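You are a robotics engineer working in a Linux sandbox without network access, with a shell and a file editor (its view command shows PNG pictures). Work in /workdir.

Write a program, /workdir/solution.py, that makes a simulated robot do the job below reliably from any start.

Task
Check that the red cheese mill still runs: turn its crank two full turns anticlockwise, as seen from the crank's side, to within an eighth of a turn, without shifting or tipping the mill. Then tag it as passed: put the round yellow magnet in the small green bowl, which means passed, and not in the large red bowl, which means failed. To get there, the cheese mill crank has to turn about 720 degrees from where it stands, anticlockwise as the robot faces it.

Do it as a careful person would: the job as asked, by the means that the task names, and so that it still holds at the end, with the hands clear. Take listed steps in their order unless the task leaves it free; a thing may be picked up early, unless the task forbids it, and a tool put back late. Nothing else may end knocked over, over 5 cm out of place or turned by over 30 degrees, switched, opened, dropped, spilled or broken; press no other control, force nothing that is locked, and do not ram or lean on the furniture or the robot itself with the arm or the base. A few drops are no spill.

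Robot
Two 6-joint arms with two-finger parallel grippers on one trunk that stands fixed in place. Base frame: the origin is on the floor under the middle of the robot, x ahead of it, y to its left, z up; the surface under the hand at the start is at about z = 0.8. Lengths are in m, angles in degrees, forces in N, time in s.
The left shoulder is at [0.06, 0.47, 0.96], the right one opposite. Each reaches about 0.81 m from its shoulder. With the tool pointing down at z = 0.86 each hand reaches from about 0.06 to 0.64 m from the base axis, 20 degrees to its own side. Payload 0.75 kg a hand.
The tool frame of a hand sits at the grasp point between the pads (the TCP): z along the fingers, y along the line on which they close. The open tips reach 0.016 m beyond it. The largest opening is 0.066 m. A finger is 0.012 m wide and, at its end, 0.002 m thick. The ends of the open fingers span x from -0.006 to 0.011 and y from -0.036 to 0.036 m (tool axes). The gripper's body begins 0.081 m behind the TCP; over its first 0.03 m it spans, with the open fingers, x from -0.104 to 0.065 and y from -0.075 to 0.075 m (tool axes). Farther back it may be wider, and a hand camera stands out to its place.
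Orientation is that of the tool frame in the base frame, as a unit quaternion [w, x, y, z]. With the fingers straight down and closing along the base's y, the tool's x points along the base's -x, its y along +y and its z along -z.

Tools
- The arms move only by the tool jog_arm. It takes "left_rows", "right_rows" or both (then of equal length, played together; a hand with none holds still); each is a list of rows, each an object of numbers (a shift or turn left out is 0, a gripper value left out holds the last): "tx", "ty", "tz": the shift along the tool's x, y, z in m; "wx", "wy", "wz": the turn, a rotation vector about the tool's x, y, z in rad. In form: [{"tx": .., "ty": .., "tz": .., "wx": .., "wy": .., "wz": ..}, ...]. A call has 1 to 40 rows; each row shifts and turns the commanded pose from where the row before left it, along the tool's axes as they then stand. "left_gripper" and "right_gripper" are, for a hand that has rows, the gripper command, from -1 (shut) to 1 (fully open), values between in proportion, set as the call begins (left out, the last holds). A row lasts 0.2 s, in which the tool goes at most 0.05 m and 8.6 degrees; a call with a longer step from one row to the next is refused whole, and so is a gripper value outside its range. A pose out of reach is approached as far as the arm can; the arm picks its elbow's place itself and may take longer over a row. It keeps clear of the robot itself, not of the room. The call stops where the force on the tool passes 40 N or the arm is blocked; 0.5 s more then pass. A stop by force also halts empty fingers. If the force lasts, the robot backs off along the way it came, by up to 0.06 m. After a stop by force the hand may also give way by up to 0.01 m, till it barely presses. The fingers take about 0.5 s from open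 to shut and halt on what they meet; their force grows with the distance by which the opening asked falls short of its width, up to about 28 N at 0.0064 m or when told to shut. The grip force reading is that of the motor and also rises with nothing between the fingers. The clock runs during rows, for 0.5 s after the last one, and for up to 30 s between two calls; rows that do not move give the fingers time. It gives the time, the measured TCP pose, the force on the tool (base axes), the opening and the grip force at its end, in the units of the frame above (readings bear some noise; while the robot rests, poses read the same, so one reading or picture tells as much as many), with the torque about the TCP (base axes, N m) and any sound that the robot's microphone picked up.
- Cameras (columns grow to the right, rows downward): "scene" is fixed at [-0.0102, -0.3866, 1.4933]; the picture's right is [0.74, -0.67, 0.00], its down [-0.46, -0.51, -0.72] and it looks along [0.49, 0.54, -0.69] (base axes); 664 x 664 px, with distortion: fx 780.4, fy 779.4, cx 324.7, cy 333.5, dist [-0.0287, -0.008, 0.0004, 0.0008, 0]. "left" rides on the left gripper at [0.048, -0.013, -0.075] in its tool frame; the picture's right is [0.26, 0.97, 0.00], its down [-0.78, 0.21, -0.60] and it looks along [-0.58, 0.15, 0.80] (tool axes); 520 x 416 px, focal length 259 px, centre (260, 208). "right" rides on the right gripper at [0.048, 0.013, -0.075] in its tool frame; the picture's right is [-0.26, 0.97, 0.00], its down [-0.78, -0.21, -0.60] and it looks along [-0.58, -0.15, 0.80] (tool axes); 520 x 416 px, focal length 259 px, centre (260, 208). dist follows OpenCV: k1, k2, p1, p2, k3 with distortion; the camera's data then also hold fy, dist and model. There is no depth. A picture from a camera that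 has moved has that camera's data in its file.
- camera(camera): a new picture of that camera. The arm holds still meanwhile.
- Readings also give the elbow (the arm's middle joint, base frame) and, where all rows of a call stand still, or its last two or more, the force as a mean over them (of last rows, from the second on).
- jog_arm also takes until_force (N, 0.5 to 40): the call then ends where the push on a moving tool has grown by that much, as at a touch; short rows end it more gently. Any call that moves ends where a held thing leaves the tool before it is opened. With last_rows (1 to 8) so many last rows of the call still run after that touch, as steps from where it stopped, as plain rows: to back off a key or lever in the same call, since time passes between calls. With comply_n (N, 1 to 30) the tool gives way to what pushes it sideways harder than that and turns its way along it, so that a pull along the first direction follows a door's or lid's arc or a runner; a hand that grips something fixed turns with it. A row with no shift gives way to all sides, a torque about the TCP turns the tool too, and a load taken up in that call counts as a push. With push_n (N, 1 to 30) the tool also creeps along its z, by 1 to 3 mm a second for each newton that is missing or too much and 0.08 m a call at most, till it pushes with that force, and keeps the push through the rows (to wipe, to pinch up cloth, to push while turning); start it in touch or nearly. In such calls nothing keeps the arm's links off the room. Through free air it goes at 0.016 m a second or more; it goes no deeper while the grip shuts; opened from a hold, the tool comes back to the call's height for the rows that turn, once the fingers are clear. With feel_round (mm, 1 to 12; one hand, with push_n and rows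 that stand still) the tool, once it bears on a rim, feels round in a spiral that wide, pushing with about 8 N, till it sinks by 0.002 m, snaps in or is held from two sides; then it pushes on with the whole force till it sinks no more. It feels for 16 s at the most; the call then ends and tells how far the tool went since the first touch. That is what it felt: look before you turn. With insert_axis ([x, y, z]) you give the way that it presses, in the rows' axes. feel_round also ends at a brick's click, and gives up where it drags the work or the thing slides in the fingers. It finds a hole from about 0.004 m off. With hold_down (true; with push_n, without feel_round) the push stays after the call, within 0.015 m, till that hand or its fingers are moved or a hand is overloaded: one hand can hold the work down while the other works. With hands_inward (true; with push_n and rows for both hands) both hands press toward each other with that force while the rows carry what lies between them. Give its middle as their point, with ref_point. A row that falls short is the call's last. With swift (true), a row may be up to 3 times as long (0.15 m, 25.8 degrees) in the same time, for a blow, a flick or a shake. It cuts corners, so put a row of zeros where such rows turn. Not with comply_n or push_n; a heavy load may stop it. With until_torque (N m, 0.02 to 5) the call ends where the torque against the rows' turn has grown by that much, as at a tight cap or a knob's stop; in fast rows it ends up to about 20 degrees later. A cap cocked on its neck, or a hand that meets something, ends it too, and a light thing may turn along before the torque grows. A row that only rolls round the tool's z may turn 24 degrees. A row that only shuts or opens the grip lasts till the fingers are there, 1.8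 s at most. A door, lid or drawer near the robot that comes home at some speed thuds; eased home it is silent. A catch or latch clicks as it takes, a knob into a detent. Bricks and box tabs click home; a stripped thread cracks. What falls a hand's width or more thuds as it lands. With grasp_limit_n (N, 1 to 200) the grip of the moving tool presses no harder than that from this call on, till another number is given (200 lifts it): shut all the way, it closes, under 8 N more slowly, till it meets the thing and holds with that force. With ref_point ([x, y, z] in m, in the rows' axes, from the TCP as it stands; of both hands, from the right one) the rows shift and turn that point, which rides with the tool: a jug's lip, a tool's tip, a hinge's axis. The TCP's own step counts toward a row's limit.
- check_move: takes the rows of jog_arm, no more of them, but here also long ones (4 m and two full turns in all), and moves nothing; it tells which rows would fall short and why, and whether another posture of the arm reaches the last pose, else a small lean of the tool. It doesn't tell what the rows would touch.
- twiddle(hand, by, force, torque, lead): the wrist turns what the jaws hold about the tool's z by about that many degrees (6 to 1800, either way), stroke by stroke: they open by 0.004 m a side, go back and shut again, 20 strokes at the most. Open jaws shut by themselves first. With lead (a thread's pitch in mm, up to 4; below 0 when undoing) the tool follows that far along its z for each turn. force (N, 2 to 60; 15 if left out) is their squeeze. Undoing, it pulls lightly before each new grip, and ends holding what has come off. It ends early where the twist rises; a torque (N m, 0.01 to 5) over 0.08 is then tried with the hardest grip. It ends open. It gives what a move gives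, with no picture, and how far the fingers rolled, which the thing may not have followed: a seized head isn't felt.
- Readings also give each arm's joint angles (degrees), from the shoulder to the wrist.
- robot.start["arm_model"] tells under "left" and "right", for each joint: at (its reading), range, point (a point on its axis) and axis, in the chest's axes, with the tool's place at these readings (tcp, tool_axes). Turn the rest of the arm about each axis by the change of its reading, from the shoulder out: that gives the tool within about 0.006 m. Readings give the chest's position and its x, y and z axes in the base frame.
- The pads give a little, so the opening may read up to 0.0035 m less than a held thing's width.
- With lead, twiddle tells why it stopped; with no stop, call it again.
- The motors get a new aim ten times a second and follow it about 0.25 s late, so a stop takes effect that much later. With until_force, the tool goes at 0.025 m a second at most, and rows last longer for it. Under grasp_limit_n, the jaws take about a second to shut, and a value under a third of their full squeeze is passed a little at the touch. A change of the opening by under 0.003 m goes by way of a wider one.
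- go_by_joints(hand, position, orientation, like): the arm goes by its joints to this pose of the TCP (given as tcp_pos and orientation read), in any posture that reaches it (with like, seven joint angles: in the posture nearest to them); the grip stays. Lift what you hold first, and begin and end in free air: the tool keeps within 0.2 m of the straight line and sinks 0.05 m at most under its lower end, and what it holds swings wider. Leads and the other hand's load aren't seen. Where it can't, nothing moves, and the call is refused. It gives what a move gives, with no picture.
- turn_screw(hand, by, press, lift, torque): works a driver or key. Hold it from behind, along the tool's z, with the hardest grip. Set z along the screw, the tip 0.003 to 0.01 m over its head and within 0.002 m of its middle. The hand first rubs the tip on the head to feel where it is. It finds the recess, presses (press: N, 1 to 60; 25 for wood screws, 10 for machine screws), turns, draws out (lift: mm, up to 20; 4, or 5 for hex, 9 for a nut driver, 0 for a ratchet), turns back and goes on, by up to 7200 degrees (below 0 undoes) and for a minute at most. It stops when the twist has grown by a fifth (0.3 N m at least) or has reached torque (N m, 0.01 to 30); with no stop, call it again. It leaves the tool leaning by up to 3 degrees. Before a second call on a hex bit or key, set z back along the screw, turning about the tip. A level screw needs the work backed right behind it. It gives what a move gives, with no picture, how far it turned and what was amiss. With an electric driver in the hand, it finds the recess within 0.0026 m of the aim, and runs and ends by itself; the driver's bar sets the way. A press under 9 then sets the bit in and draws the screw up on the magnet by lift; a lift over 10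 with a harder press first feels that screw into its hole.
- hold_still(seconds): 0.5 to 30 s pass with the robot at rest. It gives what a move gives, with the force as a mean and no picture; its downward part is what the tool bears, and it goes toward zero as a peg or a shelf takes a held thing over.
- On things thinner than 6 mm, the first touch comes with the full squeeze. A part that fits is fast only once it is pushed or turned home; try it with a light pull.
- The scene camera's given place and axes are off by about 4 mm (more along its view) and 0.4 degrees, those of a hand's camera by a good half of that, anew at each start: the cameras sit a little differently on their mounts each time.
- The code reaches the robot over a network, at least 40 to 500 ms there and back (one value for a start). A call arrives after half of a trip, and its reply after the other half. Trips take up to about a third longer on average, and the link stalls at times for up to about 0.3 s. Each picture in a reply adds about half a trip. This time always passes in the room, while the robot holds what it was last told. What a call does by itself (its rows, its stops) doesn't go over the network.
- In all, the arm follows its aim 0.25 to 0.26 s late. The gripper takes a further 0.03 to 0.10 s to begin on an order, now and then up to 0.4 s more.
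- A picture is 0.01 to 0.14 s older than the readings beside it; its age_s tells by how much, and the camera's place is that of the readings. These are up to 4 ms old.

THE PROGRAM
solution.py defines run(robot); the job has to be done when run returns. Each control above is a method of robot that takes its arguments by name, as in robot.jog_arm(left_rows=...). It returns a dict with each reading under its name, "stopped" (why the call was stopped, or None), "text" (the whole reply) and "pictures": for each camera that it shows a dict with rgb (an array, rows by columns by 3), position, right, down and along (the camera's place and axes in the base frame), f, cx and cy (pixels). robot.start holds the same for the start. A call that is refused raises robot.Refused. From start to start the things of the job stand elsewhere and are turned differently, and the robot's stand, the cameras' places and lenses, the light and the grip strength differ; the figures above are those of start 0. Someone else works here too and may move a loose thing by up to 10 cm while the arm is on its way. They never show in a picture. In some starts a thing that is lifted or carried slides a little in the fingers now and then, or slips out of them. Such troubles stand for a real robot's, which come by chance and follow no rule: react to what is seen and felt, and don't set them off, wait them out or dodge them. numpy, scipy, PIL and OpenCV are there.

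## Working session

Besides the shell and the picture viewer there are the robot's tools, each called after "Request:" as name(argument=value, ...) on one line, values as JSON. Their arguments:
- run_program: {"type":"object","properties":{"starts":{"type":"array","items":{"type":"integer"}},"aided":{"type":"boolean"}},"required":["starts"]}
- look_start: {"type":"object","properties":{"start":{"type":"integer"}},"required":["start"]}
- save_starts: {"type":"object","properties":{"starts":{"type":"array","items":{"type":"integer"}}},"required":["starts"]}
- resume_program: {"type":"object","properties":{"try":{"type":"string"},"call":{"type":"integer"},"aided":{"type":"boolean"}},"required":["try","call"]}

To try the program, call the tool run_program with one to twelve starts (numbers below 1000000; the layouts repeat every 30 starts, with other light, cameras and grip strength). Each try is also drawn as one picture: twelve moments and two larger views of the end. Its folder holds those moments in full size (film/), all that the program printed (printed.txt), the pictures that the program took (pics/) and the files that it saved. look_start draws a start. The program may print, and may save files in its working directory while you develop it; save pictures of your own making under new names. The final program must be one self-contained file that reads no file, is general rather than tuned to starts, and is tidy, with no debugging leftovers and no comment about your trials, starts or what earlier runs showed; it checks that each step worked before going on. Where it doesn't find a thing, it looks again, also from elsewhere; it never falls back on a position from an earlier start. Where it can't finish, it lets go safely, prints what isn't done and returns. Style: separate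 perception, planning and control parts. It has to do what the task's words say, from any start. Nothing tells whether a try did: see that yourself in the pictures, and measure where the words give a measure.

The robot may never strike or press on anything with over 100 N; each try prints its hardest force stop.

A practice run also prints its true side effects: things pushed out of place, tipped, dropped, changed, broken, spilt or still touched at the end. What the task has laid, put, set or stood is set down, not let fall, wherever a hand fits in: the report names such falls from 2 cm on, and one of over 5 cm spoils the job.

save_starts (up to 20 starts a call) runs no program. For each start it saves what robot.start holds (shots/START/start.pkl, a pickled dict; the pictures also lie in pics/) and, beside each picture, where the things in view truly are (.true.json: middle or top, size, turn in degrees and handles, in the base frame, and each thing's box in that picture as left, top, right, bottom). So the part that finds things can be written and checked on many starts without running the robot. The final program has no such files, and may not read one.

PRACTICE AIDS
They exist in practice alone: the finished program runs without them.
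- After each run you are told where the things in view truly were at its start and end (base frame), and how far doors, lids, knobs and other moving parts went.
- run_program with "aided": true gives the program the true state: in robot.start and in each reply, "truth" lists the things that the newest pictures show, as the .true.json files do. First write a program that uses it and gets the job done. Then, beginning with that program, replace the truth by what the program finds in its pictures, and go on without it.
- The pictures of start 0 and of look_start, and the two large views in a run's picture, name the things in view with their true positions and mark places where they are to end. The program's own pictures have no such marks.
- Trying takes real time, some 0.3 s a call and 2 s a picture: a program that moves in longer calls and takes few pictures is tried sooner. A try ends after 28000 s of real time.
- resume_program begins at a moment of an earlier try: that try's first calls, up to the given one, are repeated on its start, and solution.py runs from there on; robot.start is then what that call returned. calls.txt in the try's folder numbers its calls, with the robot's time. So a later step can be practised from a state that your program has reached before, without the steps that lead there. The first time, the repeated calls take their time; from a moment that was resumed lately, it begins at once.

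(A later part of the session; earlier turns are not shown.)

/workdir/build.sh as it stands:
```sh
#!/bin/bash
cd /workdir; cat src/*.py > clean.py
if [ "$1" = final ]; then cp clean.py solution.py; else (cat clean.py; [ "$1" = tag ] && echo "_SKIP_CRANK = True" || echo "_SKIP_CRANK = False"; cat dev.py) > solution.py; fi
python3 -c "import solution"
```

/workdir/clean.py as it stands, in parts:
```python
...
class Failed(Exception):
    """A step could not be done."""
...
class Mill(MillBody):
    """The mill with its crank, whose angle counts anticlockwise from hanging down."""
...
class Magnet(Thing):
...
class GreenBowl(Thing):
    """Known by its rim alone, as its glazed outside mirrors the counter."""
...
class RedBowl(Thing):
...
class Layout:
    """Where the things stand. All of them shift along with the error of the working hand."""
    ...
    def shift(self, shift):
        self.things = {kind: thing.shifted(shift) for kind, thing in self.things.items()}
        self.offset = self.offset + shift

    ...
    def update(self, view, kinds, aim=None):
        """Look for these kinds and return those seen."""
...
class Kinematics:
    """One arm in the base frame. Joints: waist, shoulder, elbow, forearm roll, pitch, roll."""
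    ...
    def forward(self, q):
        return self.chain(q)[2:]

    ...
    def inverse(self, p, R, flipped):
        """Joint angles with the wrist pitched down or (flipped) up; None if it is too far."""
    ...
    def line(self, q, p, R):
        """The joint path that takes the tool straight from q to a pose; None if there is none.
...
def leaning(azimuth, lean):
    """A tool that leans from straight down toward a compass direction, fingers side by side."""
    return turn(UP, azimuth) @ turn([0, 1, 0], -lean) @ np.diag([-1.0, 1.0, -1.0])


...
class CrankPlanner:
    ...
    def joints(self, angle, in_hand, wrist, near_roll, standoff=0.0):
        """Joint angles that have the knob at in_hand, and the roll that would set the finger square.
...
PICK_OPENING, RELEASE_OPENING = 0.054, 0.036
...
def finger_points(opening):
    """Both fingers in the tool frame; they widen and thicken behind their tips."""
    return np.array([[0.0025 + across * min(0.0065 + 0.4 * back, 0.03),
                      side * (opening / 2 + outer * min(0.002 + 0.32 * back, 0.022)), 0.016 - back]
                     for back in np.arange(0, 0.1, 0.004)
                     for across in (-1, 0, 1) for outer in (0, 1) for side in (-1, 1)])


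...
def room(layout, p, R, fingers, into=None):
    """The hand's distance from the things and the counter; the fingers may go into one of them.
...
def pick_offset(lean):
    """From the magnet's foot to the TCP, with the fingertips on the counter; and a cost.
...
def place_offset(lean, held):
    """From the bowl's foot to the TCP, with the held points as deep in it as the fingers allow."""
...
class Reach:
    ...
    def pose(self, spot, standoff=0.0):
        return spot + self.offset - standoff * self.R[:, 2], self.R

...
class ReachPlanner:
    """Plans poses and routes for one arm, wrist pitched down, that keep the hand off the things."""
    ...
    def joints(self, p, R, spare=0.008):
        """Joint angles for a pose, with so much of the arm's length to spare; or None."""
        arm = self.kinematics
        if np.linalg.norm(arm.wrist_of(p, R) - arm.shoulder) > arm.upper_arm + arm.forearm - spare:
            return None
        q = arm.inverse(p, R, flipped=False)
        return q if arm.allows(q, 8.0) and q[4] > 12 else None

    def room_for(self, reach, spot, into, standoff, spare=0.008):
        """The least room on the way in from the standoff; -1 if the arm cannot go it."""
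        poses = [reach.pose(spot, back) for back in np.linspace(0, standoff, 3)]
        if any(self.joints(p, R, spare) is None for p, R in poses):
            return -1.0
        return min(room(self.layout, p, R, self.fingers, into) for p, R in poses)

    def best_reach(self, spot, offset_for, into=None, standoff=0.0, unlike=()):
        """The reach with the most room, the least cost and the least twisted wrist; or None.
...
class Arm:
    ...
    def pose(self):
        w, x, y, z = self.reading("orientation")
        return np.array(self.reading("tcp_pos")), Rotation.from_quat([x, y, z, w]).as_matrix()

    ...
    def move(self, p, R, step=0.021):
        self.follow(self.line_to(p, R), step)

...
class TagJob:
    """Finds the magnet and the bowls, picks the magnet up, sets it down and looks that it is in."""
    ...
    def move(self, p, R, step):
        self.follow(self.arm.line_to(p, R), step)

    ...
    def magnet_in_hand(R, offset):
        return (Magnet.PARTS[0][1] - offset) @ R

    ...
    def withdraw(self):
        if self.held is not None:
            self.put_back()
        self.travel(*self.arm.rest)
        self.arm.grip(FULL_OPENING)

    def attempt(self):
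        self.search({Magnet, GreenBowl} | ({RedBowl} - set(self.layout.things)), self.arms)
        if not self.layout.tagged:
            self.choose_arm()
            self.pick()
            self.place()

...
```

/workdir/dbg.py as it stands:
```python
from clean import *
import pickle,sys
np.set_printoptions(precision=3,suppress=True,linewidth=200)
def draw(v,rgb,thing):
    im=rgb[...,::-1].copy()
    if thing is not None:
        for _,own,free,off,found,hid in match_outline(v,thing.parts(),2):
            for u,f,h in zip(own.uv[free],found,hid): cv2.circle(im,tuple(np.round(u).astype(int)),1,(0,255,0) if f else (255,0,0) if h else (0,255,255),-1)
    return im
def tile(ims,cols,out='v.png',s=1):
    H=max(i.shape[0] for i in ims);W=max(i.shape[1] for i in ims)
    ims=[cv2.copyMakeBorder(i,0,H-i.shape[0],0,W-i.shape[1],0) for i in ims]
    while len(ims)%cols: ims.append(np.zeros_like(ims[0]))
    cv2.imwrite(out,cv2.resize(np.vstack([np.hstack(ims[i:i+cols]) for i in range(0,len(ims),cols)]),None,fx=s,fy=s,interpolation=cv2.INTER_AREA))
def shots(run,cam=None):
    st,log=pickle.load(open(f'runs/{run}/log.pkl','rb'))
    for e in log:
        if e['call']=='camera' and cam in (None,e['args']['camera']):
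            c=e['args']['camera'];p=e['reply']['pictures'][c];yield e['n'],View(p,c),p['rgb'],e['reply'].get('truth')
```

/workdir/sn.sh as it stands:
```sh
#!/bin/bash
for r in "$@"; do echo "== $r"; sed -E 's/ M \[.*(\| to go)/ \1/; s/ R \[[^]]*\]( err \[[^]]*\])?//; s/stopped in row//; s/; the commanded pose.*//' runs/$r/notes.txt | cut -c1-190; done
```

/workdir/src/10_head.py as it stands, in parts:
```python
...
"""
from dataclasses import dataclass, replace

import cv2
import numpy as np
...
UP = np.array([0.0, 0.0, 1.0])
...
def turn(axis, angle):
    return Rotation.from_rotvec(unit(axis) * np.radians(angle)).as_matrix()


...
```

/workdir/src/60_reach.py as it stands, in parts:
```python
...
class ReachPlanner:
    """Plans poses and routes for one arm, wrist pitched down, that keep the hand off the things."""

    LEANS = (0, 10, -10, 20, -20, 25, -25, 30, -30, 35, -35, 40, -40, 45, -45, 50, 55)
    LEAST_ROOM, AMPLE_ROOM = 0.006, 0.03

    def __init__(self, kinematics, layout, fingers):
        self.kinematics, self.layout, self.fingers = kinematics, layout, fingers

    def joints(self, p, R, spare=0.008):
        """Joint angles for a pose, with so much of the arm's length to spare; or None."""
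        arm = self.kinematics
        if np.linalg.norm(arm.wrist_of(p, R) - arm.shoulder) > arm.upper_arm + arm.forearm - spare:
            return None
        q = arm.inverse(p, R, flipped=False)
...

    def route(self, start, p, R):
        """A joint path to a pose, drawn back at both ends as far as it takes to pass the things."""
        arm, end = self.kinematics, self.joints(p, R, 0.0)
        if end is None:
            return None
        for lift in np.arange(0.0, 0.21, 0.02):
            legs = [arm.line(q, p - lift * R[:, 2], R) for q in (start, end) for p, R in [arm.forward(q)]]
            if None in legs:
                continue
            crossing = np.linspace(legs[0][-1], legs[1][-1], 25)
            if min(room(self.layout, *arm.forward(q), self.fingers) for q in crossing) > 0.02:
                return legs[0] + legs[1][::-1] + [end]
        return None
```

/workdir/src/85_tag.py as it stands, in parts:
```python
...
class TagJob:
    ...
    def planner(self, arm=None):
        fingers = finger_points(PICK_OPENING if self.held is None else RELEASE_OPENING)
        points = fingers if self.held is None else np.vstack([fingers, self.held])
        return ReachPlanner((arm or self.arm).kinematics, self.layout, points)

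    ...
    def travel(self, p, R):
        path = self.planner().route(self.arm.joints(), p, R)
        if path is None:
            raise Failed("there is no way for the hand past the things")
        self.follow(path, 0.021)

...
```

Request:
run_program(starts=[90,92,94,96,98,70,73,75,78,80,82,85], aided=true)

```text
start 90: the program ran to its end; ended at 207 s after 118 calls; force stops 0; side effects: none; picture: runs/020_start90/film.png
truly, at the start (base frame, m): cheese mill crank middle [0.432, 0.15, 0.9], turned to -0.0 degrees (shut 0.0, open 360.0); fridge magnet middle [0.404, -0.176, 0.804], turned 76.0 degrees; ramekin middle [0.494, -0.135, 0.821], turned 176.0 degrees; rotary cheese mill middle [0.51, 0.144, 0.923], turned 180.0 degrees; mixing bowl middle [0.49, -0.374, 0.836], turned 90.0 degrees
truly, at the end (base frame, m): cheese mill crank middle [0.432, 0.147, 0.9], turned to 723.8 degrees (shut 0.0, open 360.0); fridge magnet middle [0.499, -0.143, 0.808], turned -159.0 degrees; ramekin middle [0.496, -0.139, 0.821], turned 171.0 degrees; rotary cheese mill middle [0.51, 0.143, 0.923], turned 180.0 degrees; mixing bowl middle [0.49, -0.374, 0.836], turned 90.0 degrees
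truly, parts that move: cheese mill crank turns from 0 (shut) to 360 (open) degrees: -0 at the start, -0 to 723.8 on the way, 723.8 at the end
Done: the crank has turned 722 degrees and the magnet lies in the green bowl.

start 92: the program ran to its end; ended at 254 s after 116 calls; force stops 0; side effects: none; picture: runs/020_start92/film.png
truly, at the start (base frame, m): cheese mill crank middle [0.432, 0.15, 0.9], turned to -0.0 degrees (shut 0.0, open 360.0); fridge magnet middle [0.344, -0.059, 0.804], turned 55.0 degrees; ramekin middle [0.505, -0.034, 0.821], turned 42.0 degrees; rotary cheese mill middle [0.51, 0.144, 0.923], turned -180.0 degrees; mixing bowl middle [0.563, -0.28, 0.836], turned 90.0 degrees
truly, at the end (base frame, m): cheese mill crank middle [0.432, 0.152, 0.9], turned to 717.7 degrees (shut 0.0, open 360.0); fridge magnet middle [0.513, -0.038, 0.808], turned 93.0 degrees; ramekin middle [0.506, -0.038, 0.821], turned 41.0 degrees; rotary cheese mill middle [0.51, 0.144, 0.923], turned 180.0 degrees
truly, parts that move: cheese mill crank turns from 0 (shut) to 360 (open) degrees: -0 at the start, -0 to 717.7 on the way, 717.7 at the end; dog walking cupboard door turns from 0 (shut) to 88 (open) degrees: 0 at the start, 0 to 0 on the way, 0 at the end
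Done: the crank has turned 716 degrees and the magnet lies in the green bowl.

start 94: the program ran to its end; ended at 235 s after 136 calls; force stops 0; side effects: none; picture: runs/020_start94/film.png
truly, at the start (base frame, m): cheese mill crank middle [0.482, 0.15, 0.9], turned to -0.0 degrees (shut 0.0, open 360.0); fridge magnet middle [0.515, -0.231, 0.804], turned -8.0 degrees; ramekin middle [0.579, -0.139, 0.821], turned 2.0 degrees; rotary cheese mill middle [0.56, 0.144, 0.923], turned 180.0 degrees; mixing bowl middle [0.54, -0.435, 0.836], turned 90.0 degrees
truly, at the end (base frame, m): cheese mill crank middle [0.482, 0.148, 0.9], turned to 724.1 degrees (shut 0.0, open 360.0); fridge magnet middle [0.585, -0.138, 0.808], turned 173.0 degrees; ramekin middle [0.579, -0.139, 0.821], turned 2.0 degrees; rotary cheese mill middle [0.56, 0.144, 0.923], turned 179.0 degrees
truly, parts that move: cheese mill crank turns from 0 (shut) to 360 (open) degrees: -0 at the start, -0 to 724.1 on the way, 724.1 at the end
Done: the crank has turned 724 degrees and the magnet lies in the green bowl.

start 96: the program ran to its end; ended at 216 s after 126 calls; force stops 0; side effects: none; picture: runs/020_start96/film.png
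truly, at the start (base frame, m): cheese mill crank middle [0.482, 0.15, 0.9], turned to -0.0 degrees (shut 0.0, open 360.0); fridge magnet middle [0.381, -0.183, 0.804], turned -12.0 degrees; ramekin middle [0.536, -0.079, 0.821], turned 98.0 degrees; rotary cheese mill middle [0.56, 0.144, 0.923], turned 180.0 degrees; mixing bowl middle [0.54, -0.324, 0.836], turned 90.0 degrees
truly, at the end (base frame, m): cheese mill crank middle [0.482, 0.147, 0.9], turned to 723.8 degrees (shut 0.0, open 360.0); fridge magnet middle [0.541, -0.079, 0.808], turned -178.0 degrees; ramekin middle [0.535, -0.08, 0.821], turned 96.0 degrees; rotary cheese mill middle [0.56, 0.144, 0.923], turned 180.0 degrees; mixing bowl middle [0.54, -0.324, 0.836], turned 90.0 degrees
truly, parts that move: cheese mill crank turns from 0 (shut) to 360 (open) degrees: -0 at the start, -0 to 723.8 on the way, 723.8 at the end; dog walking cupboard door turns from 0 (shut) to 88 (open) degrees: 0 at the start, 0 to 0 on the way, 0 at the end
Done: the crank has turned 722 degrees and the magnet lies in the green bowl.

start 98: the program ran to its end; ended at 255 s after 126 calls; force stops 0; side effects: none; picture: runs/020_start98/film.png
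truly, at the start (base frame, m): cheese mill crank middle [0.482, 0.1, 0.9], turned to -0.0 degrees (shut 0.0, open 360.0); fridge magnet middle [0.419, -0.276, 0.804], turned -32.0 degrees; ramekin middle [0.62, -0.217, 0.821], turned -50.0 degrees; rotary cheese mill middle [0.56, 0.094, 0.923], turned 180.0 degrees; mixing bowl middle [0.54, -0.402, 0.836], turned 90.0 degrees
truly, at the end (base frame, m): cheese mill crank middle [0.482, 0.096, 0.9], turned to 724.6 degrees (shut 0.0, open 360.0); fridge magnet middle [0.623, -0.217, 0.808], turned 153.0 degrees; ramekin middle [0.62, -0.217, 0.821], turned -51.0 degrees
truly, parts that move: cheese mill crank turns from 0 (shut) to 360 (open) degrees: -0 at the start, -0 to 724.6 on the way, 724.6 at the end
Done: the crank has turned 725 degrees and the magnet lies in the green bowl.

start 70: the program ran to its end; ended at 218 s after 120 calls; force stops 0; side effects: none; picture: runs/020_start70/film.png
truly, at the start (base frame, m): cheese mill crank middle [0.482, 0.15, 0.9], turned to -0.0 degrees (shut 0.0, open 360.0); fridge magnet middle [0.384, -0.279, 0.804], turned 19.0 degrees; ramekin middle [0.569, -0.166, 0.821], turned -41.0 degrees; rotary cheese mill middle [0.56, 0.144, 0.923], turned -180.0 degrees
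truly, at the end (base frame, m): cheese mill crank middle [0.482, 0.151, 0.9], turned to 719.4 degrees (shut 0.0, open 360.0); fridge magnet middle [0.575, -0.171, 0.808], turned -170.0 degrees; ramekin middle [0.57, -0.167, 0.821], turned -46.0 degrees; rotary cheese mill middle [0.56, 0.144, 0.923], turned 180.0 degrees
truly, parts that move: cheese mill crank turns from 0 (shut) to 360 (open) degrees: -0 at the start, -0 to 719.4 on the way, 719.4 at the end; spares cupboard door turns from 0 (shut) to 88 (open) degrees: 0 at the start, 0 to 0 on the way, 0 at the end
Done: the crank has turned 721 degrees and the magnet lies in the green bowl.

start 73: the program ran to its end; ended at 245 s after 147 calls; force stops 0; side effects: none; picture: runs/020_start73/film.png
truly, at the start (base frame, m): cheese mill crank middle [0.432, 0.15, 0.9], turned to -0.0 degrees (shut 0.0, open 360.0); fridge magnet middle [0.346, -0.173, 0.804], turned 129.0 degrees; ramekin middle [0.508, -0.074, 0.821], turned -37.0 degrees; mixing bowl middle [0.56, -0.28, 0.836], turned 90.0 degrees; rotary cheese mill middle [0.51, 0.144, 0.923], turned -180.0 degrees
truly, at the end (base frame, m): cheese mill crank middle [0.432, 0.146, 0.9], turned to 724.8 degrees (shut 0.0, open 360.0); fridge magnet middle [0.514, -0.073, 0.808], turned -169.0 degrees; ramekin middle [0.511, -0.076, 0.821], turned -35.0 degrees; rotary cheese mill middle [0.51, 0.144, 0.923], turned 180.0 degrees
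truly, parts that move: cheese mill crank turns from 0 (shut) to 360 (open) degrees: -0 at the start, -0 to 724.8 on the way, 724.8 at the end
Done: the crank has turned 725 degrees and the magnet lies in the green bowl.

start 75: the program ran to its end; ended at 278 s after 141 calls; force stops 0; side effects: none; picture: runs/020_start75/film.png
truly, at the start (base frame, m): cheese mill crank middle [0.432, 0.15, 0.9], turned to -0.0 degrees (shut 0.0, open 360.0); fridge magnet middle [0.349, -0.152, 0.804], turned 173.0 degrees; ramekin middle [0.454, -0.021, 0.821], turned -174.0 degrees; rotary cheese mill middle [0.51, 0.144, 0.923], turned 180.0 degrees; mixing bowl middle [0.455, -0.28, 0.836], turned 90.0 degrees
truly, at the end (base frame, m): cheese mill crank middle [0.432, 0.146, 0.9], turned to 724.7 degrees (shut 0.0, open 360.0); fridge magnet middle [0.463, -0.023, 0.808], turned -5.0 degrees; ramekin middle [0.458, -0.021, 0.821], turned -178.0 degrees; mixing bowl middle [0.455, -0.28, 0.836], turned 90.0 degrees; rotary cheese mill middle [0.51, 0.143, 0.923], turned 180.0 degrees
truly, parts that move: cheese mill crank turns from 0 (shut) to 360 (open) degrees: -0 at the start, -0 to 724.7 on the way, 724.7 at the end; dog walking cupboard door turns from 0 (shut) to 88 (open) degrees: 0 at the start, 0 to 0 on the way, 0 at the end
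Done: the crank has turned 724 degrees and the magnet lies in the green bowl.

start 78: the program ran to its end; ended at 204 s after 117 calls; force stops 0; side effects: none; picture: runs/020_start78/film.png
truly, at the start (base frame, m): cheese mill crank middle [0.482, 0.1, 0.9], turned to -0.0 degrees (shut 0.0, open 360.0); fridge magnet middle [0.363, -0.169, 0.804], turned -59.0 degrees; ramekin middle [0.493, -0.231, 0.821], turned 54.0 degrees; rotary cheese mill middle [0.56, 0.094, 0.923], turned 180.0 degrees; mixing bowl middle [0.54, -0.439, 0.836], turned 90.0 degrees
truly, at the end (base frame, m): cheese mill crank middle [0.482, 0.103, 0.9], turned to 716.8 degrees (shut 0.0, open 360.0); fridge magnet middle [0.495, -0.232, 0.808], turned -30.0 degrees; ramekin middle [0.494, -0.233, 0.821], turned 54.0 degrees
truly, parts that move: cheese mill crank turns from 0 (shut) to 360 (open) degrees: -0 at the start, -0 to 716.8 on the way, 716.8 at the end; dog walking cupboard door turns from 0 (shut) to 88 (open) degrees: 0 at the start, 0 to 0 on the way, 0 at the end
Done: the crank has turned 725 degrees and the magnet lies in the green bowl.

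start 80: the program ran to its end; ended at 485 s after 236 calls; force stops 0; side effects: none; picture: runs/020_start80/film.png
truly, at the start (base frame, m): cheese mill crank middle [0.532, 0.15, 0.9], turned to -0.0 degrees (shut 0.0, open 360.0); fridge magnet middle [0.445, -0.255, 0.804], turned -136.0 degrees; ramekin middle [0.466, -0.067, 0.821], turned -60.0 degrees; rotary cheese mill middle [0.61, 0.144, 0.923], turned 180.0 degrees; mixing bowl middle [0.59, -0.342, 0.836], turned 90.0 degrees
truly, at the end (base frame, m): cheese mill crank middle [0.532, 0.15, 0.9], turned to 720.1 degrees (shut 0.0, open 360.0); fridge magnet middle [0.474, -0.176, 0.805], turned -162.0 degrees; ramekin middle [0.466, -0.067, 0.821], turned -60.0 degrees
truly, parts that move: cheese mill crank turns from 0 (shut) to 360 (open) degrees: -0 at the start, -0 to 720.1 on the way, 720.1 at the end
Not done: the crank is turned, but the magnet is not in the green bowl (there is no way for the hand past the things).

start 82: the program ran to its end; ended at 207 s after 120 calls; force stops 0; side effects: none; picture: runs/020_start82/film.png
truly, at the start (base frame, m): cheese mill crank middle [0.482, 0.2, 0.9], turned to -0.0 degrees (shut 0.0, open 360.0); fridge magnet middle [0.453, -0.123, 0.804], turned -14.0 degrees; ramekin middle [0.581, -0.056, 0.821], turned 19.0 degrees; rotary cheese mill middle [0.56, 0.194, 0.923], turned 180.0 degrees; mixing bowl middle [0.609, -0.23, 0.836], turned 90.0 degrees
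truly, at the end (base frame, m): cheese mill crank middle [0.482, 0.2, 0.9], turned to 721.5 degrees (shut 0.0, open 360.0); fridge magnet middle [0.581, -0.055, 0.808], turned -9.0 degrees; ramekin middle [0.581, -0.056, 0.821], turned 19.0 degrees; rotary cheese mill middle [0.56, 0.193, 0.923], turned 179.0 degrees
truly, parts that move: cheese mill crank turns from 0 (shut) to 360 (open) degrees: -0 at the start, -0 to 721.5 on the way, 721.5 at the end
Done: the crank has turned 721 degrees and the magnet lies in the green bowl.

start 85: the program ran to its end; ended at 220 s after 125 calls; force stops 0; side effects: none; picture: runs/020_start85/film.png
truly, at the start (base frame, m): cheese mill crank middle [0.532, 0.15, 0.9], turned to -0.0 degrees (shut 0.0, open 360.0); fridge magnet middle [0.406, -0.111, 0.804], turned 134.0 degrees; ramekin middle [0.504, -0.016, 0.821], turned -7.0 degrees; rotary cheese mill middle [0.61, 0.144, 0.923], turned 180.0 degrees; mixing bowl middle [0.536, -0.28, 0.836], turned 90.0 degrees
truly, at the end (base frame, m): cheese mill crank middle [0.532, 0.146, 0.9], turned to 724.7 degrees (shut 0.0, open 360.0); fridge magnet middle [0.508, -0.015, 0.808], turned -11.0 degrees; ramekin middle [0.504, -0.016, 0.821], turned -7.0 degrees; mixing bowl middle [0.536, -0.28, 0.836], turned 90.0 degrees
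truly, parts that move: cheese mill crank turns from 0 (shut) to 360 (open) degrees: -0 at the start, -0 to 724.7 on the way, 724.7 at the end; dog walking cupboard door turns from 0 (shut) to 88 (open) degrees: 0 at the start, 0 to 0 on the way, 0 at the end
Done: the crank has turned 722 degrees and the magnet lies in the green bowl.
```

```bash
cd /workdir; ./sn.sh 020_start80 | grep -v " exp " | head -90 | cut -c1-170
```

```text
== 020_start80
#99 t=166 scene GreenBowl,Magnet,MillBody,RedBowl off [0. 0. 0.] w 0.0662 M [ 0.451 -0.267] err [  6. -12.] G [ 0.471 -0.074] err [ 5. -7.] 
  reach R Magnet az -0 lean -0 merit -2 room 27 cost 0
  reach R GreenBowl az 40 lean -0 merit -13 room 58 cost 13
  no reach Magnet
  reach L GreenBowl az 110 lean -30 merit -25 room 51 cost 18
  #100 grip 0.054 -> 0.0541 [ 0.1964 -0.3351  1.1011] [-0.2, 2.4, 1.1]
  reach R Magnet az -0 lean -0 merit -2 room 27 cost 0
#102 t=175 right Magnet,RedBowl off [-8. 13.  1.] w 0.0541 | to go tool [ 5. 12. 87.] dz -87 F [-13.5, -6.0, -0.1] z 0.9045 
#104 t=178 right  off [-8. 13.  1.] w 0.0541 M [ 0.451 -0.267] err [-28. -96.] G [ 0.471 -0.074] err [ 5. -7.] 
#105 t=178 scene GreenBowl,Magnet,MillBody off [-8. 13.  1.] w 0.0541 M [ 0.484 -0.182] err [  5. -11.] G [ 0.471 -0.074] err [ 5. -7.] 
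  reach R Magnet az -0 lean -0 merit -8 room 18 cost 0
#107 t=182 right Magnet,RedBowl off [-7. 12.  2.] w 0.0541 | to go tool [-1. -0. 85.] dz -85 F [-16.2, -12.7, -2.1] z 0.9033 
#109 t=185 right Magnet off [-7. 11.  3.] w 0.0541 | to go tool [-0.  1. 28.] dz -28 F [1.7, 1.8, 5.9] z 0.8475 
#111 t=187 right Magnet off [-8. 11.  3.] w 0.0541 | to go tool [-2.  1.  4.] dz -4 F [0.2, 0.3, 5.0] z 0.8229 
    #112 push [ 0.4774 -0.1706  0.8164] [2.2, 1.5, 7.9]
    #113 push [ 0.4773 -0.1707  0.8164] [2.8, 1.6, 8.7]
  #113 touch [ 0.4773 -0.1707  0.8164] [2.8, 1.6, 8.7] 
  #114 grip 0.0 -> 0.0287 [ 0.4767 -0.1694  0.8165] [-6.5, -4.0, 6.0]
  reach R GreenBowl az 50 lean -0 merit -14 room 60 cost 14
  FAILED there is no way for the hand past the things
  reach R Magnet az -0 lean -0 merit -2 room 27 cost 0
    #118 push [ 0.4769 -0.1703  0.8164] [0.8, -0.5, 7.6]
    #119 push [ 0.4769 -0.1704  0.8164] [2.9, 1.3, 8.0]
  #119 touch [ 0.4769 -0.1704  0.8164] [2.9, 1.3, 8.0] 
  #120 grip 0.036 -> 0.0366 [ 0.4764 -0.1705  0.8167] [-8.1, -5.8, -1.2]
  #122 grip 0.066 -> 0.066 [ 0.1969 -0.3332  1.1013] [-1.3, 0.5, -2.2]
#123 t=217 scene GreenBowl,Magnet,MillBody,RedBowl off [-8. 11.  3.] w 0.066 M [ 0.484 -0.181] err [  5. -10.] G [ 0.471 -0.074] err [ 5. -7.] 
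  reach R Magnet az -0 lean -0 merit -9 room 18 cost 0
  reach R GreenBowl az 50 lean 10 merit -13 room 55 cost 13
  no reach Magnet
  reach L GreenBowl az -50 lean 25 merit -21 room 49 cost 21
  #124 grip 0.054 -> 0.054 [ 0.197  -0.3333  1.1015] [-1.1, 0.9, 1.1]
  reach R Magnet az -0 lean -0 merit -9 room 18 cost 0
#126 t=227 right Magnet,RedBowl off [-7. 12.  2.] w 0.054 | to go tool [-1.  3. 90.] dz -90 F [-16.0, -11.0, -2.3] z 0.908 
#128 t=231 right Magnet off [-8. 11.  3.] w 0.054 | to go tool [-2. -4. 30.] dz -30 F [-4.5, -3.4, 4.3] z 0.849 
#130 t=233 right Magnet off [-8. 10.  3.] w 0.054 | to go tool [-2. -1.  5.] dz -5 F [4.3, 2.1, 4.9] z 0.8239 
    #131 push [ 0.478  -0.1703  0.8163] [-3.8, -2.7, 8.5]
    #132 push [ 0.4779 -0.1704  0.8163] [-2.1, -1.4, 7.3]
  #132 touch [ 0.4779 -0.1704  0.8163] [-2.1, -1.4, 7.3] 
  #133 grip 0.0 -> 0.0285 [ 0.478  -0.1693  0.8161] [1.0, 1.1, 8.1]
  reach R GreenBowl az 50 lean -0 merit -14 room 60 cost 14
  FAILED there is no way for the hand past the things
  reach R Magnet az -0 lean -0 merit -2 room 26 cost 0
    #137 push [ 0.4774 -0.1698  0.8164] [5.9, 3.2, 8.8]
    #138 push [ 0.4773 -0.1698  0.8165] [6.2, 4.8, 7.3]
  #138 touch [ 0.4773 -0.1698  0.8165] [6.2, 4.8, 7.3] 
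  #139 grip 0.036 -> 0.0365 [ 0.477  -0.1697  0.8167] [-8.7, -5.9, -0.4]
  #141 grip 0.066 -> 0.066 [ 0.1967 -0.334   1.1029] [-2.1, 0.9, -3.2]
#142 t=263 scene GreenBowl,Magnet,MillBody,RedBowl off [-8. 10.  3.] w 0.066 M [ 0.484 -0.181] err [  6. -11.] G [ 0.471 -0.074] err [ 5. -7.] 
  reach R Magnet az -0 lean -0 merit -9 room 17 cost 0
  reach R GreenBowl az 50 lean -0 merit -13 room 60 cost 13
  no reach Magnet
  reach L GreenBowl az -50 lean 25 merit -21 room 49 cost 21
  #143 grip 0.054 -> 0.0541 [ 0.1968 -0.3341  1.103 ] [-1.4, 0.7, 0.9]
  reach R Magnet az -0 lean -0 merit -9 room 17 cost 0
#145 t=273 right Magnet off [-7. 12.  3.] w 0.0541 | to go tool [-3.  1. 85.] dz -85 F [-15.1, -9.6, 0.2] z 0.9036 
#147 t=276 right Magnet off [-8. 11.  3.] w 0.0541 | to go tool [ 2. -1. 33.] dz -33 F [2.8, 2.4, 5.1] z 0.8519 
#149 t=278 right Magnet off [-8. 10.  3.] w 0.0541 | to go tool [-0. -0.  7.] dz -7 F [3.3, 2.1, 6.5] z 0.8253 
    #150 push [ 0.479  -0.1697  0.8165] [0.7, -0.7, 6.8]
    #151 push [ 0.479  -0.1698  0.8165] [2.4, 1.2, 8.6]
  #151 touch [ 0.479  -0.1698  0.8165] [2.4, 1.2, 8.6] 
  #152 grip 0.0 -> 0.0285 [ 0.478  -0.1684  0.8161] [-6.5, -3.9, 4.5]
  reach R GreenBowl az 50 lean -0 merit -14 room 60 cost 14
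  FAILED there is no way for the hand past the things
  reach R Magnet az -0 lean -0 merit -2 room 26 cost 0
    #156 push [ 0.4783 -0.1717  0.8163] [2.9, 1.5, 7.7]
    #157 push [ 0.4783 -0.1718  0.8164] [4.5, 3.0, 8.5]
  #157 touch [ 0.4783 -0.1718  0.8164] [4.5, 3.0, 8.5] 
  #158 grip 0.036 -> 0.0356 [ 0.478  -0.1724  0.8164] [-8.4, -5.7, -0.9]
  #160 grip 0.066 -> 0.0662 [ 0.195  -0.3339  1.1081] [-1.1, -0.1, -2.7]
#161 t=307 scene GreenBowl,Magnet,MillBody,RedBowl off [-8. 10.  3.] w 0.0662 M [ 0.484 -0.183] err [  6. -11.] G [ 0.471 -0.074] err [ 5. -7.] 
  reach R Magnet az -0 lean -0 merit -8 room 19 cost 0
  reach R GreenBowl az 50 lean -0 merit -13 room 65 cost 13
  no reach Magnet
  reach L GreenBowl az -50 lean 25 merit -21 room 49 cost 21
  #162 grip 0.054 -> 0.0539 [ 0.1948 -0.3339  1.1082] [-0.4, 2.1, 1.5]
  reach R Magnet az -0 lean -0 merit -8 room 19 cost 0
#164 t=317 right Magnet off [-7. 12.  2.] w 0.0539 | to go tool [-2.  1. 87.] dz -87 F [-15.5, -9.6, -0.6] z 0.9048 
#166 t=320 right Magnet off [-8. 11.  3.] w 0.0539 | to go tool [ 4.  1. 33.] dz -33 F [2.5, 1.6, 6.6] z 0.8517 
#168 t=322 right Magnet off [-8. 10.  3.] w 0.0539 | to go tool [-2. -1.  5.] dz -5 F [3.7, 1.3, 5.4] z 0.8236 
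    #169 push [ 0.4761 -0.1709  0.8166] [-3.2, -3.2, 8.5]
    #170 push [ 0.4761 -0.1709  0.8166] [-1.7, -2.2, 9.1]
  #170 touch [ 0.4761 -0.1709  0.8166] [-1.7, -2.2, 9.1] 
  #171 grip 0.0 -> 0.0284 [ 0.4759 -0.169   0.8161] [-6.5, -4.6, 4.5]
  reach R GreenBowl az 50 lean -0 merit -14 room 60 cost 14
  FAILED there is no way for the hand past the things
  reach R Magnet az -0 lean -0 merit -2 room 27 cost 0
    #175 push [ 0.4769 -0.1718  0.8164] [0.8, -1.4, 7.1]
    #176 push [ 0.4769 -0.1718  0.8164] [1.8, 0.2, 7.2]
```

View /workdir/runs/020_start80/film.png

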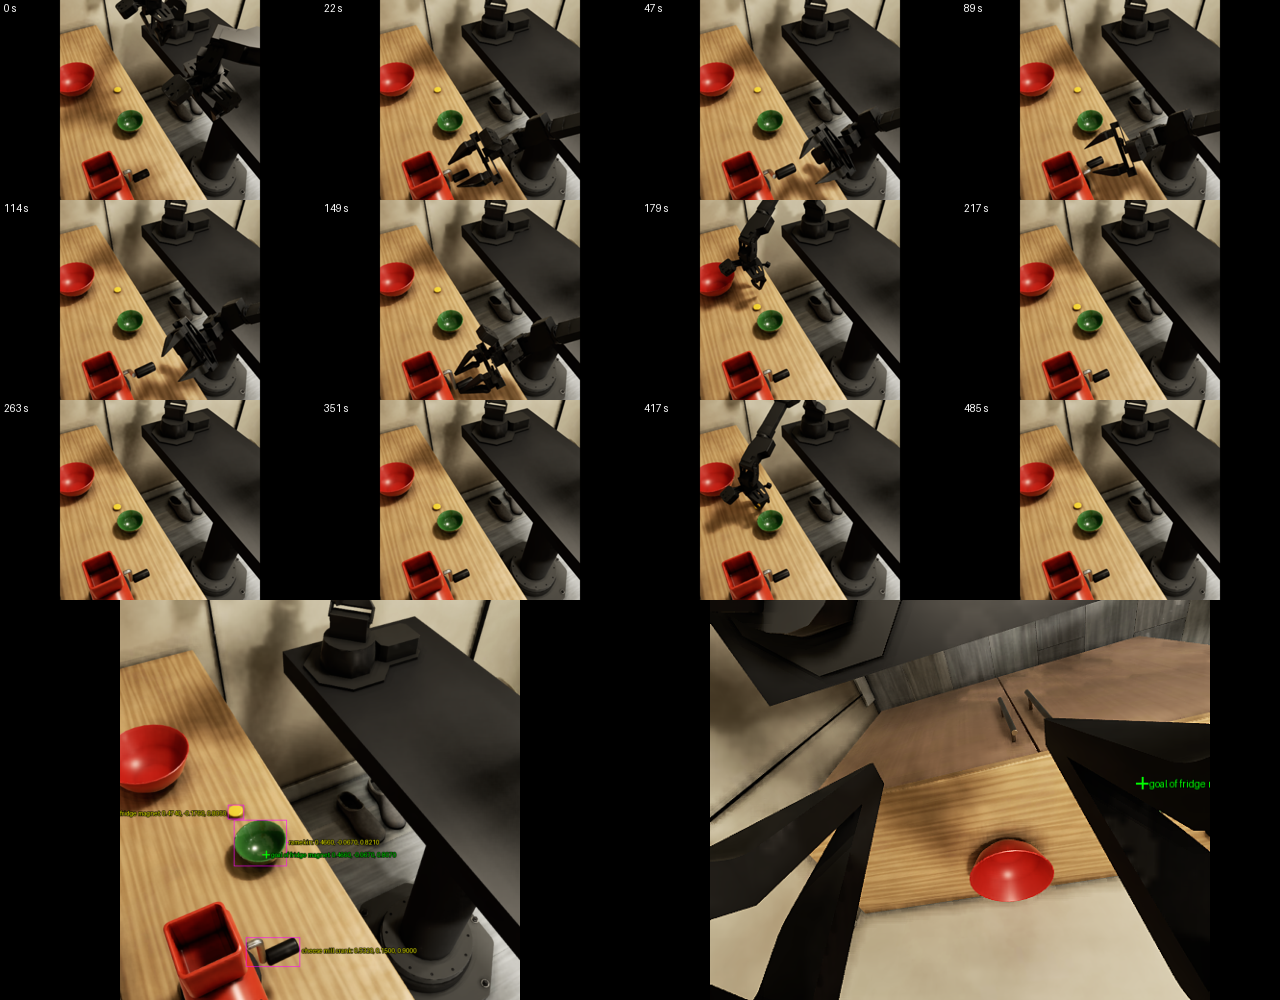

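```bash
cd /workdir && cat t8.py lay.py; python3 - <<'EOF'
from dbg import *
st,log=pickle.load(open('runs/020_start80/log.pkl','rb'))
K=Kinematics(st,'right')
L=Layout(Mill(np.array([0.61,0.15,0.8]),np.eye(3),0))
L.things.update({Magnet:Magnet(np.array([0.484,-0.182,0.8]),np.eye(3)),GreenBowl:GreenBowl(np.array([0.471,-0.074,0.8]),np.eye(3)),RedBowl:RedBowl(np.array([0.59,-0.342,0.8]),np.eye(3))})
L.shift(np.array([-8,11,3])/1000)
held=TagJob.magnet_in_hand(leaning(0,0),pick_offset(0)[0])
P=ReachPlanner(K,L,np.vstack([finger_points(RELEASE_OPENING),held]))
r=P.best_reach(L[GreenBowl].p,lambda l:place_offset(l,held),GreenBowl,0.08)
s=K.inverse(np.array([0.4767,-0.1694,0.8365]),leaning(0,0),False);e=P.joints(*r.pose(L[GreenBowl].p,0.08),0.0)
for lift in np.arange(0,0.21,0.02):
    legs=[K.line(q,p-lift*R[:,2],R) for q in (s,e) for p,R in [K.forward(q)]]
    print(round(lift,2),[l is not None for l in legs], None if None in legs else round(min(room(L,*K.forward(q),P.fingers) for q in np.linspace(legs[0][-1],legs[1][-1],25)),3))
EOF
```

```text
from dbg import *
import json,time,glob
for s in range(30):
    st=pickle.load(open(f'shots/{s}/start.pkl','rb'))
    T={}
    for f in glob.glob(f'shots/{s}/pics/*.true.json'):
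        d=json.load(open(f))
        for t in (d if isinstance(d,list) else d.get('things',d.get('truth'))): T[t['name']]=t
    if len(T)<5: print(s,'only',list(T))
    try:
        g=lambda n:np.array([*T[n]['centre'][:2],0.8])
        m=Mill(g('rotary cheese mill'),np.eye(3),0.0)
        L=Layout(m); L.things[Magnet]=Magnet(g('fridge magnet'),np.eye(3)); L.things[GreenBowl]=GreenBowl(g('ramekin'),np.eye(3))
        if 'mixing bowl' in T: L.things[RedBowl]=RedBowl(g('mixing bowl'),np.eye(3))
    except KeyError as e: print(s,'miss',e); continue
    held=TagJob.magnet_in_hand(leaning(0,20),pick_offset(20)[0])
    out=f'{s:2d}'
    for side in ('right','left'):
        K=Kinematics(st,side); P=ReachPlanner(K,L,finger_points(PICK_OPENING)); t0=time.time()
        for kind,of,so in ((Magnet,pick_offset,0.09),(GreenBowl,lambda l:place_offset(l,held),0.08)):
            r=P.best_reach(L[kind].p,of,kind,so)
            if r is None: out+=f' | {side[0]} none'+' '*22; continue
            az = np.degrees(np.arctan2(-r.R[0, 1], r.R[1, 1])); lean = -np.degrees(np.arcsin(r.R[2, 0]))
            out+=f' | {side[0]} az{az:4.0f} ln{lean:3.0f} m{r.merit*1000:3.0f} rm{P.room_for(r,L[kind].p,kind,so)*1000:3.0f} c{of(lean)[1]*1000:2.0f}'
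        out+=f' {time.time()-t0:.1f}s'
    print(out,flush=True)
import json,glob,numpy as np
L={}
for s in range(40):
    d=L.setdefault(s%30,{})
    for f in glob.glob(f'shots/{s}/pics/*.true.json'):
        for t in json.load(open(f))['things']: d[t['name'].split()[-1]]=np.array(t['centre'][:2])
if __name__=='__main__':
  S=np.array([0.06,-0.47])
  for s,d in L.items():
    m,g,r,c=d.get('magnet'),d.get('ramekin'),d.get('bowl'),d['mill']
    n=lambda a,b: '%.3f'%np.linalg.norm(a-b) if a is not None and b is not None else '  -  '
    print(s,c,m,g,r,'m-g',n(m,g),'m-r',n(m,r),'g-r',n(g,r),'m-mill',n(m,c-[0,0.024]),'g-mill',n(g,c-[0,0.024]),'reach',n(m,S),n(g,S))
0.0 [True, True] 0.001
0.02 [True, True] 0.017
0.04 [True, False] None
0.06 [True, False] None
0.08 [True, False] None
0.1 [True, False] None
0.12 [True, False] None
0.14 [True, False] None
0.16 [True, False] None
0.18 [True, False] None
0.2 [True, False] None
```

```bash
cd /workdir && python3 - <<'EOF'
def sub(f,a,b):
    s=open(f).read(); assert s.count(a)==1,(f,a,s.count(a)); open(f,'w').write(s.replace(a,b))
s=open('src/60_reach.py').read()
i=s.index('    def route(self, start, p, R):')
s=s[:i]+'''    def retreats(self, q):
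        """Joint paths that draw the tool back along its fingers by various lengths."""
        p, R = self.kinematics.forward(q)
        paths = (self.kinematics.line(q, p - back * R[:, 2], R) for back in np.arange(0.0, 0.21, 0.02))
        return [path for path in paths if path is not None]

    def route(self, start, p, R):
        """A joint path to a pose, drawn back at either end as far as it takes to pass the things."""
        end = self.joints(p, R, 0.0)
        if end is None:
            return None
        pairs = sorted(product(self.retreats(start), self.retreats(end)), key=lambda pair: sum(map(len, pair)))
        for margin in self.ROUTE_MARGINS:
            for leave, arrive in pairs:
                crossing = map(self.kinematics.forward, np.linspace(leave[-1], arrive[-1], 25))
                if all(room(self.layout, *pose, self.fingers) > margin for pose in crossing):
                    return leave + arrive[::-1] + [end]
        return None

    def route_or_detour(self, start, goal, via):
        """The route to the goal pose, by way of another pose if need be; or None."""
        direct = self.route(start, *goal)
        if direct is not None:
            return direct
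        there = self.route(start, *via)
        onward = there and self.route(there[-1], *goal)
        return onward and there + onward


'''
s=s.replace('''    LEAST_ROOM, AMPLE_ROOM = 0.006, 0.03
''','''    LEAST_ROOM, AMPLE_ROOM = 0.006, 0.03
    ROUTE_MARGINS = (0.035, 0.02, 0.01)
''')
open('src/60_reach.py','w').write(s)
sub('src/10_head.py','from dataclasses import dataclass, replace\n','from dataclasses import dataclass, replace\nfrom itertools import product\n')
sub('src/85_tag.py','self.planner().route(self.arm.joints(), p, R)','self.planner().route_or_detour(self.arm.joints(), (p, R), self.arm.rest)')
EOF
./build.sh; for r in runs/01[1-9]_* runs/02*; do python3 - "$r" <<'EOF'
import pickle,sys,os,numpy as np
r=sys.argv[1]
if os.path.exists(r+'/log.pkl'):
    st,log=pickle.load(open(r+'/log.pkl','rb'));last={t['name']:np.array(t['centre']) for t in st.get('truth',[])};held=False
    for e in log:
        for t in e['reply'].get('truth') or []:
            c=np.array(t['centre']);n=t['name']
            if 'door' in n or 'crank' in n: continue
            if n in last and np.linalg.norm(c-last[n])>0.03 and abs(c[2]-last[n][2])<0.002 and (n!='fridge magnet' or c[2]<0.806):
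                o={k.split()[-1]:round(float(np.linalg.norm(v[:2]-c[:2])),3) for k,v in last.items() if k!=n and 'door' not in k and 'crank' not in k}
                print(r[5:],e['n'],n,last[n][:2],'->',c[:2],round(np.linalg.norm(c-last[n]),3),o)
            last[n]=c
EOF
done
```

```text
011_start3 7 fridge magnet [ 0.436 -0.083] -> [0.483 0.003] 0.098 {'ramekin': 0.165, 'mill': 0.144, 'bowl': 0.293}
013_start3 101 fridge magnet [ 0.436 -0.083] -> [ 0.53  -0.096] 0.095 {'ramekin': 0.078, 'mill': 0.241, 'bowl': 0.186}
014_start51 7 fridge magnet [ 0.396 -0.112] -> [ 0.433 -0.15 ] 0.053 {'ramekin': 0.205, 'bowl': 0.137, 'mill': 0.32}
014_start56 7 ramekin [ 0.537 -0.091] -> [ 0.584 -0.06 ] 0.056 {'magnet': 0.154, 'mill': 0.217, 'bowl': 0.222}
015_start42 18 fridge magnet [0.398 0.128] -> [0.369 0.191] 0.069 {'ramekin': 0.209, 'mill': 0.141, 'bowl': 0.385}
015_start72 32 fridge magnet [0.405 0.138] -> [0.427 0.17 ] 0.039 {'ramekin': 0.202, 'bowl': 0.351, 'mill': 0.086}
019_start63 7 fridge magnet [ 0.436 -0.083] -> [ 0.474 -0.133] 0.063 {'ramekin': 0.136, 'mill': 0.279, 'bowl': 0.17}
019_start74 7 fridge magnet [ 0.487 -0.14 ] -> [ 0.549 -0.188] 0.078 {'ramekin': 0.136, 'mill': 0.338, 'bowl': 0.145}
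020_start70 97 fridge magnet [ 0.384 -0.279] -> [ 0.357 -0.332] 0.059 {'ramekin': 0.269, 'mill': 0.517, 'bowl': 0.21}
020_start73 126 fridge magnet [ 0.346 -0.173] -> [ 0.316 -0.24 ] 0.073 {'ramekin': 0.254, 'bowl': 0.247, 'mill': 0.43}
020_start80 103 fridge magnet [ 0.445 -0.255] -> [ 0.479 -0.171] 0.091 {'ramekin': 0.105, 'mill': 0.341, 'bowl': 0.204}
020_start82 99 fridge magnet [ 0.453 -0.123] -> [ 0.52 -0.09] 0.075 {'ramekin': 0.07, 'mill': 0.286, 'bowl': 0.166}
020_start85 101 fridge magnet [ 0.406 -0.111] -> [ 0.433 -0.192] 0.085 {'ramekin': 0.19, 'mill': 0.379, 'bowl': 0.135}
```

```bash
cd /workdir && cat > t16.py <<'EOF'
from dbg import *
import lay,time
from multiprocessing import Pool
class FakeArm(Arm):
    def __init__(s,st,side):
        s.side=side;s.kinematics=Kinematics(st,side)
        s.rest=(np.array([0.2, 0.3 if side == "left" else -0.33, 1.1]), leaning(0, 0));s.q=s.kinematics.inverse(*s.rest,False);s.w=0.066;s.paths=[]
    def pose(s): return s.kinematics.forward(s.q)
    def joints(s): return s.q
    def follow(s,path,step=0): s.paths.append(path);s.q=path[-1]
    def touch_down(s): p,R=s.pose();s.move(p+0.01*R[:,2],R)
    def grip(s,o): s.w=max(o,0.028)
    def opening(s): return s.w
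def one(seed):
    rng=np.random.default_rng(seed);s=seed%30;d=dict(lay.L[s]);st=pickle.load(open(f'shots/{s}/start.pkl','rb'))
    if 'magnet' not in d or 'ramekin' not in d: return None
    if 'bowl' not in d: d['bowl']=d['ramekin']+[0,-0.3]
    rad=dict(magnet=0.015,ramekin=0.045,bowl=0.085);which='magnet' if rng.random()<0.6 else 'ramekin'
    for _ in range(200):
        a=rng.uniform(0,7);c=d[which]+rng.uniform(0.05,0.1)*np.array([np.cos(a),np.sin(a)]);m=d['mill'];r=rad[which]
        ok=all(np.linalg.norm(c-d[k])>r+rad[k]+0.008 for k in rad if k!=which) and m[0]-0.24+r<c[0]<m[0]+0.145-r
        gap=np.linalg.norm(np.maximum(np.abs(c-(m+[-0.025,0]))-[0.085,0.08],0))
        if ok and gap>r+0.008: d[which]=c;break
    g=lambda k:np.append(d[k],0.8)
    job=TagJob([FakeArm(st,'right'),FakeArm(st,'left')],Mill(g('mill')+[0,0.006,0],turn(UP,0),0.))
    def look(camera,aim=None):
        for K,k in ((Magnet,'magnet'),(GreenBowl,'ramekin'),(RedBowl,'bowl')): job.layout.things[K]=K(g(k)+rng.normal(0,0.001,3),np.eye(3))
        return {Magnet,GreenBowl,RedBowl}
    job.look=look;t=time.time();out='ok'
    try: job.attempt();job.withdraw()
    except Failed as f: out=str(f)
    n=lambda a,b:round(float(np.linalg.norm(d[a]-d[b])),3)
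    return seed,out,which,d[which].round(3),job.arm.side,dict(mg=n('magnet','ramekin'),mr=n('magnet','bowl'),mm=n('magnet','mill'),gr=n('ramekin','bowl'),gm=n('ramekin','mill')),d['mill'],round(time.time()-t,1)
if __name__=='__main__':
    a,b=int(sys.argv[1]),int(sys.argv[2]);R=[r for r in Pool(2).map(one,range(a,b) if len(sys.argv)==3 else map(int,sys.argv[1:])) if r]
    for r in R:
        if r[1]!='ok': print(*r)
    print(len(R),sum(r[1]=='ok' for r in R),'max t',max(r[-1] for r in R),'mean',np.mean([r[-1] for r in R]))
EOF
OMP_NUM_THREADS=1 timeout 570 python3 t16.py 0 150
```

```text
21 neither arm reaches both the magnet and the green bowl ramekin [ 0.631 -0.126] right {'mg': 0.235, 'mr': 0.189, 'mm': 0.304, 'gr': 0.142, 'gm': 0.279} [0.56  0.144] 2.7
141 neither arm reaches both the magnet and the green bowl ramekin [ 0.658 -0.034] right {'mg': 0.274, 'mr': 0.189, 'mm': 0.304, 'gr': 0.233, 'gm': 0.203} [0.56  0.144] 1.7
143 neither arm reaches both the magnet and the green bowl magnet [ 0.48  -0.107] right {'mg': 0.08, 'mr': 0.12, 'mm': 0.264, 'gr': 0.192, 'gm': 0.187} [0.56  0.144] 3.6
150 147 max t 12.7 mean 4.677999999999999
```

```bash
cd /workdir && cat > t17.py <<'EOF'
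from t16 import *
import clean
def ch(self):
    held = self.magnet_in_hand(leaning(0, 20), pick_offset(20)[0])
    print({k.__name__:t.p[:2] for k,t in self.layout.things.items()})
    for lr in (0.006,0.0,-0.01):
      ReachPlanner.LEAST_ROOM=lr
      for arm in self.arms:
        P=self.planner(arm);out=f'{lr} {arm.side}'
        for kind,of,so in ((Magnet,pick_offset,0.09),(GreenBowl,lambda l:place_offset(l,held),0.08)):
            r=P.best_reach(self.layout[kind].p,of,kind,so)
            if r is None: out+=' | none';continue
            az = np.degrees(np.arctan2(-r.R[0, 1], r.R[1, 1])); lean = -np.degrees(np.arcsin(r.R[2, 0]))
            out+=f' | az{az:4.0f} ln{lean:3.0f} m{r.merit*1000:3.0f} rm{P.room_for(r,self.layout[kind].p,kind,so)*1000:3.0f} c{of(lean)[1]*1000:2.0f}'
        print(out)
    raise Failed('x')
TagJob.choose_arm=ch
for s in sys.argv[1:]: one(int(s))
EOF
python3 t17.py 21 141 143
```

```text
{'MillBody': array([0.56, 0.15]), 'Magnet': array([ 0.397, -0.113]), 'GreenBowl': array([ 0.632, -0.126]), 'RedBowl': array([ 0.54 , -0.235])}
0.006 right | az  -0 ln -0 m -2 rm 30 c 0 | none
0.006 left | az -30 ln 30 m-11 rm 52 c 4 | none
0.0 right | az  -0 ln -0 m -2 rm 30 c 0 | az-140 ln-30 m-61 rm  3 c18
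0.0 left | az -30 ln 30 m-11 rm 52 c 4 | none
-0.01 right | az  -0 ln -0 m -2 rm 30 c 0 | az-140 ln-30 m-61 rm  3 c18
-0.01 left | az -30 ln 30 m-11 rm 52 c 4 | none
{'MillBody': array([0.56, 0.15]), 'Magnet': array([ 0.395, -0.113]), 'GreenBowl': array([ 0.659, -0.033]), 'RedBowl': array([ 0.54 , -0.234])}
0.006 right | az  -0 ln -0 m -2 rm 29 c 0 | none
0.006 left | az -30 ln 30 m-11 rm 50 c 4 | none
0.0 right | az  -0 ln -0 m -2 rm 29 c 0 | none
0.0 left | az -30 ln 30 m-11 rm 50 c 4 | none
-0.01 right | az  -0 ln -0 m -2 rm 29 c 0 | none
-0.01 left | az -30 ln 30 m-11 rm 50 c 4 | none
{'MillBody': array([0.56, 0.15]), 'Magnet': array([ 0.481, -0.109]), 'GreenBowl': array([ 0.484, -0.025]), 'RedBowl': array([ 0.54 , -0.213])}
0.006 right | none | az  20 ln 10 m-15 rm 26 c13
0.006 left | none | az -50 ln 20 m-19 rm 27 c19
0.0 right | az  10 ln 55 m-56 rm  3 c 8 | az  20 ln 10 m-15 rm 26 c13
0.0 left | none | az -50 ln 20 m-19 rm 27 c19
-0.01 right | az  10 ln 55 m-56 rm  3 c 8 | az  20 ln 10 m-15 rm 26 c13
-0.01 left | az -40 ln 45 m-69 rm -3 c 7 | az -50 ln 20 m-19 rm 27 c19
```

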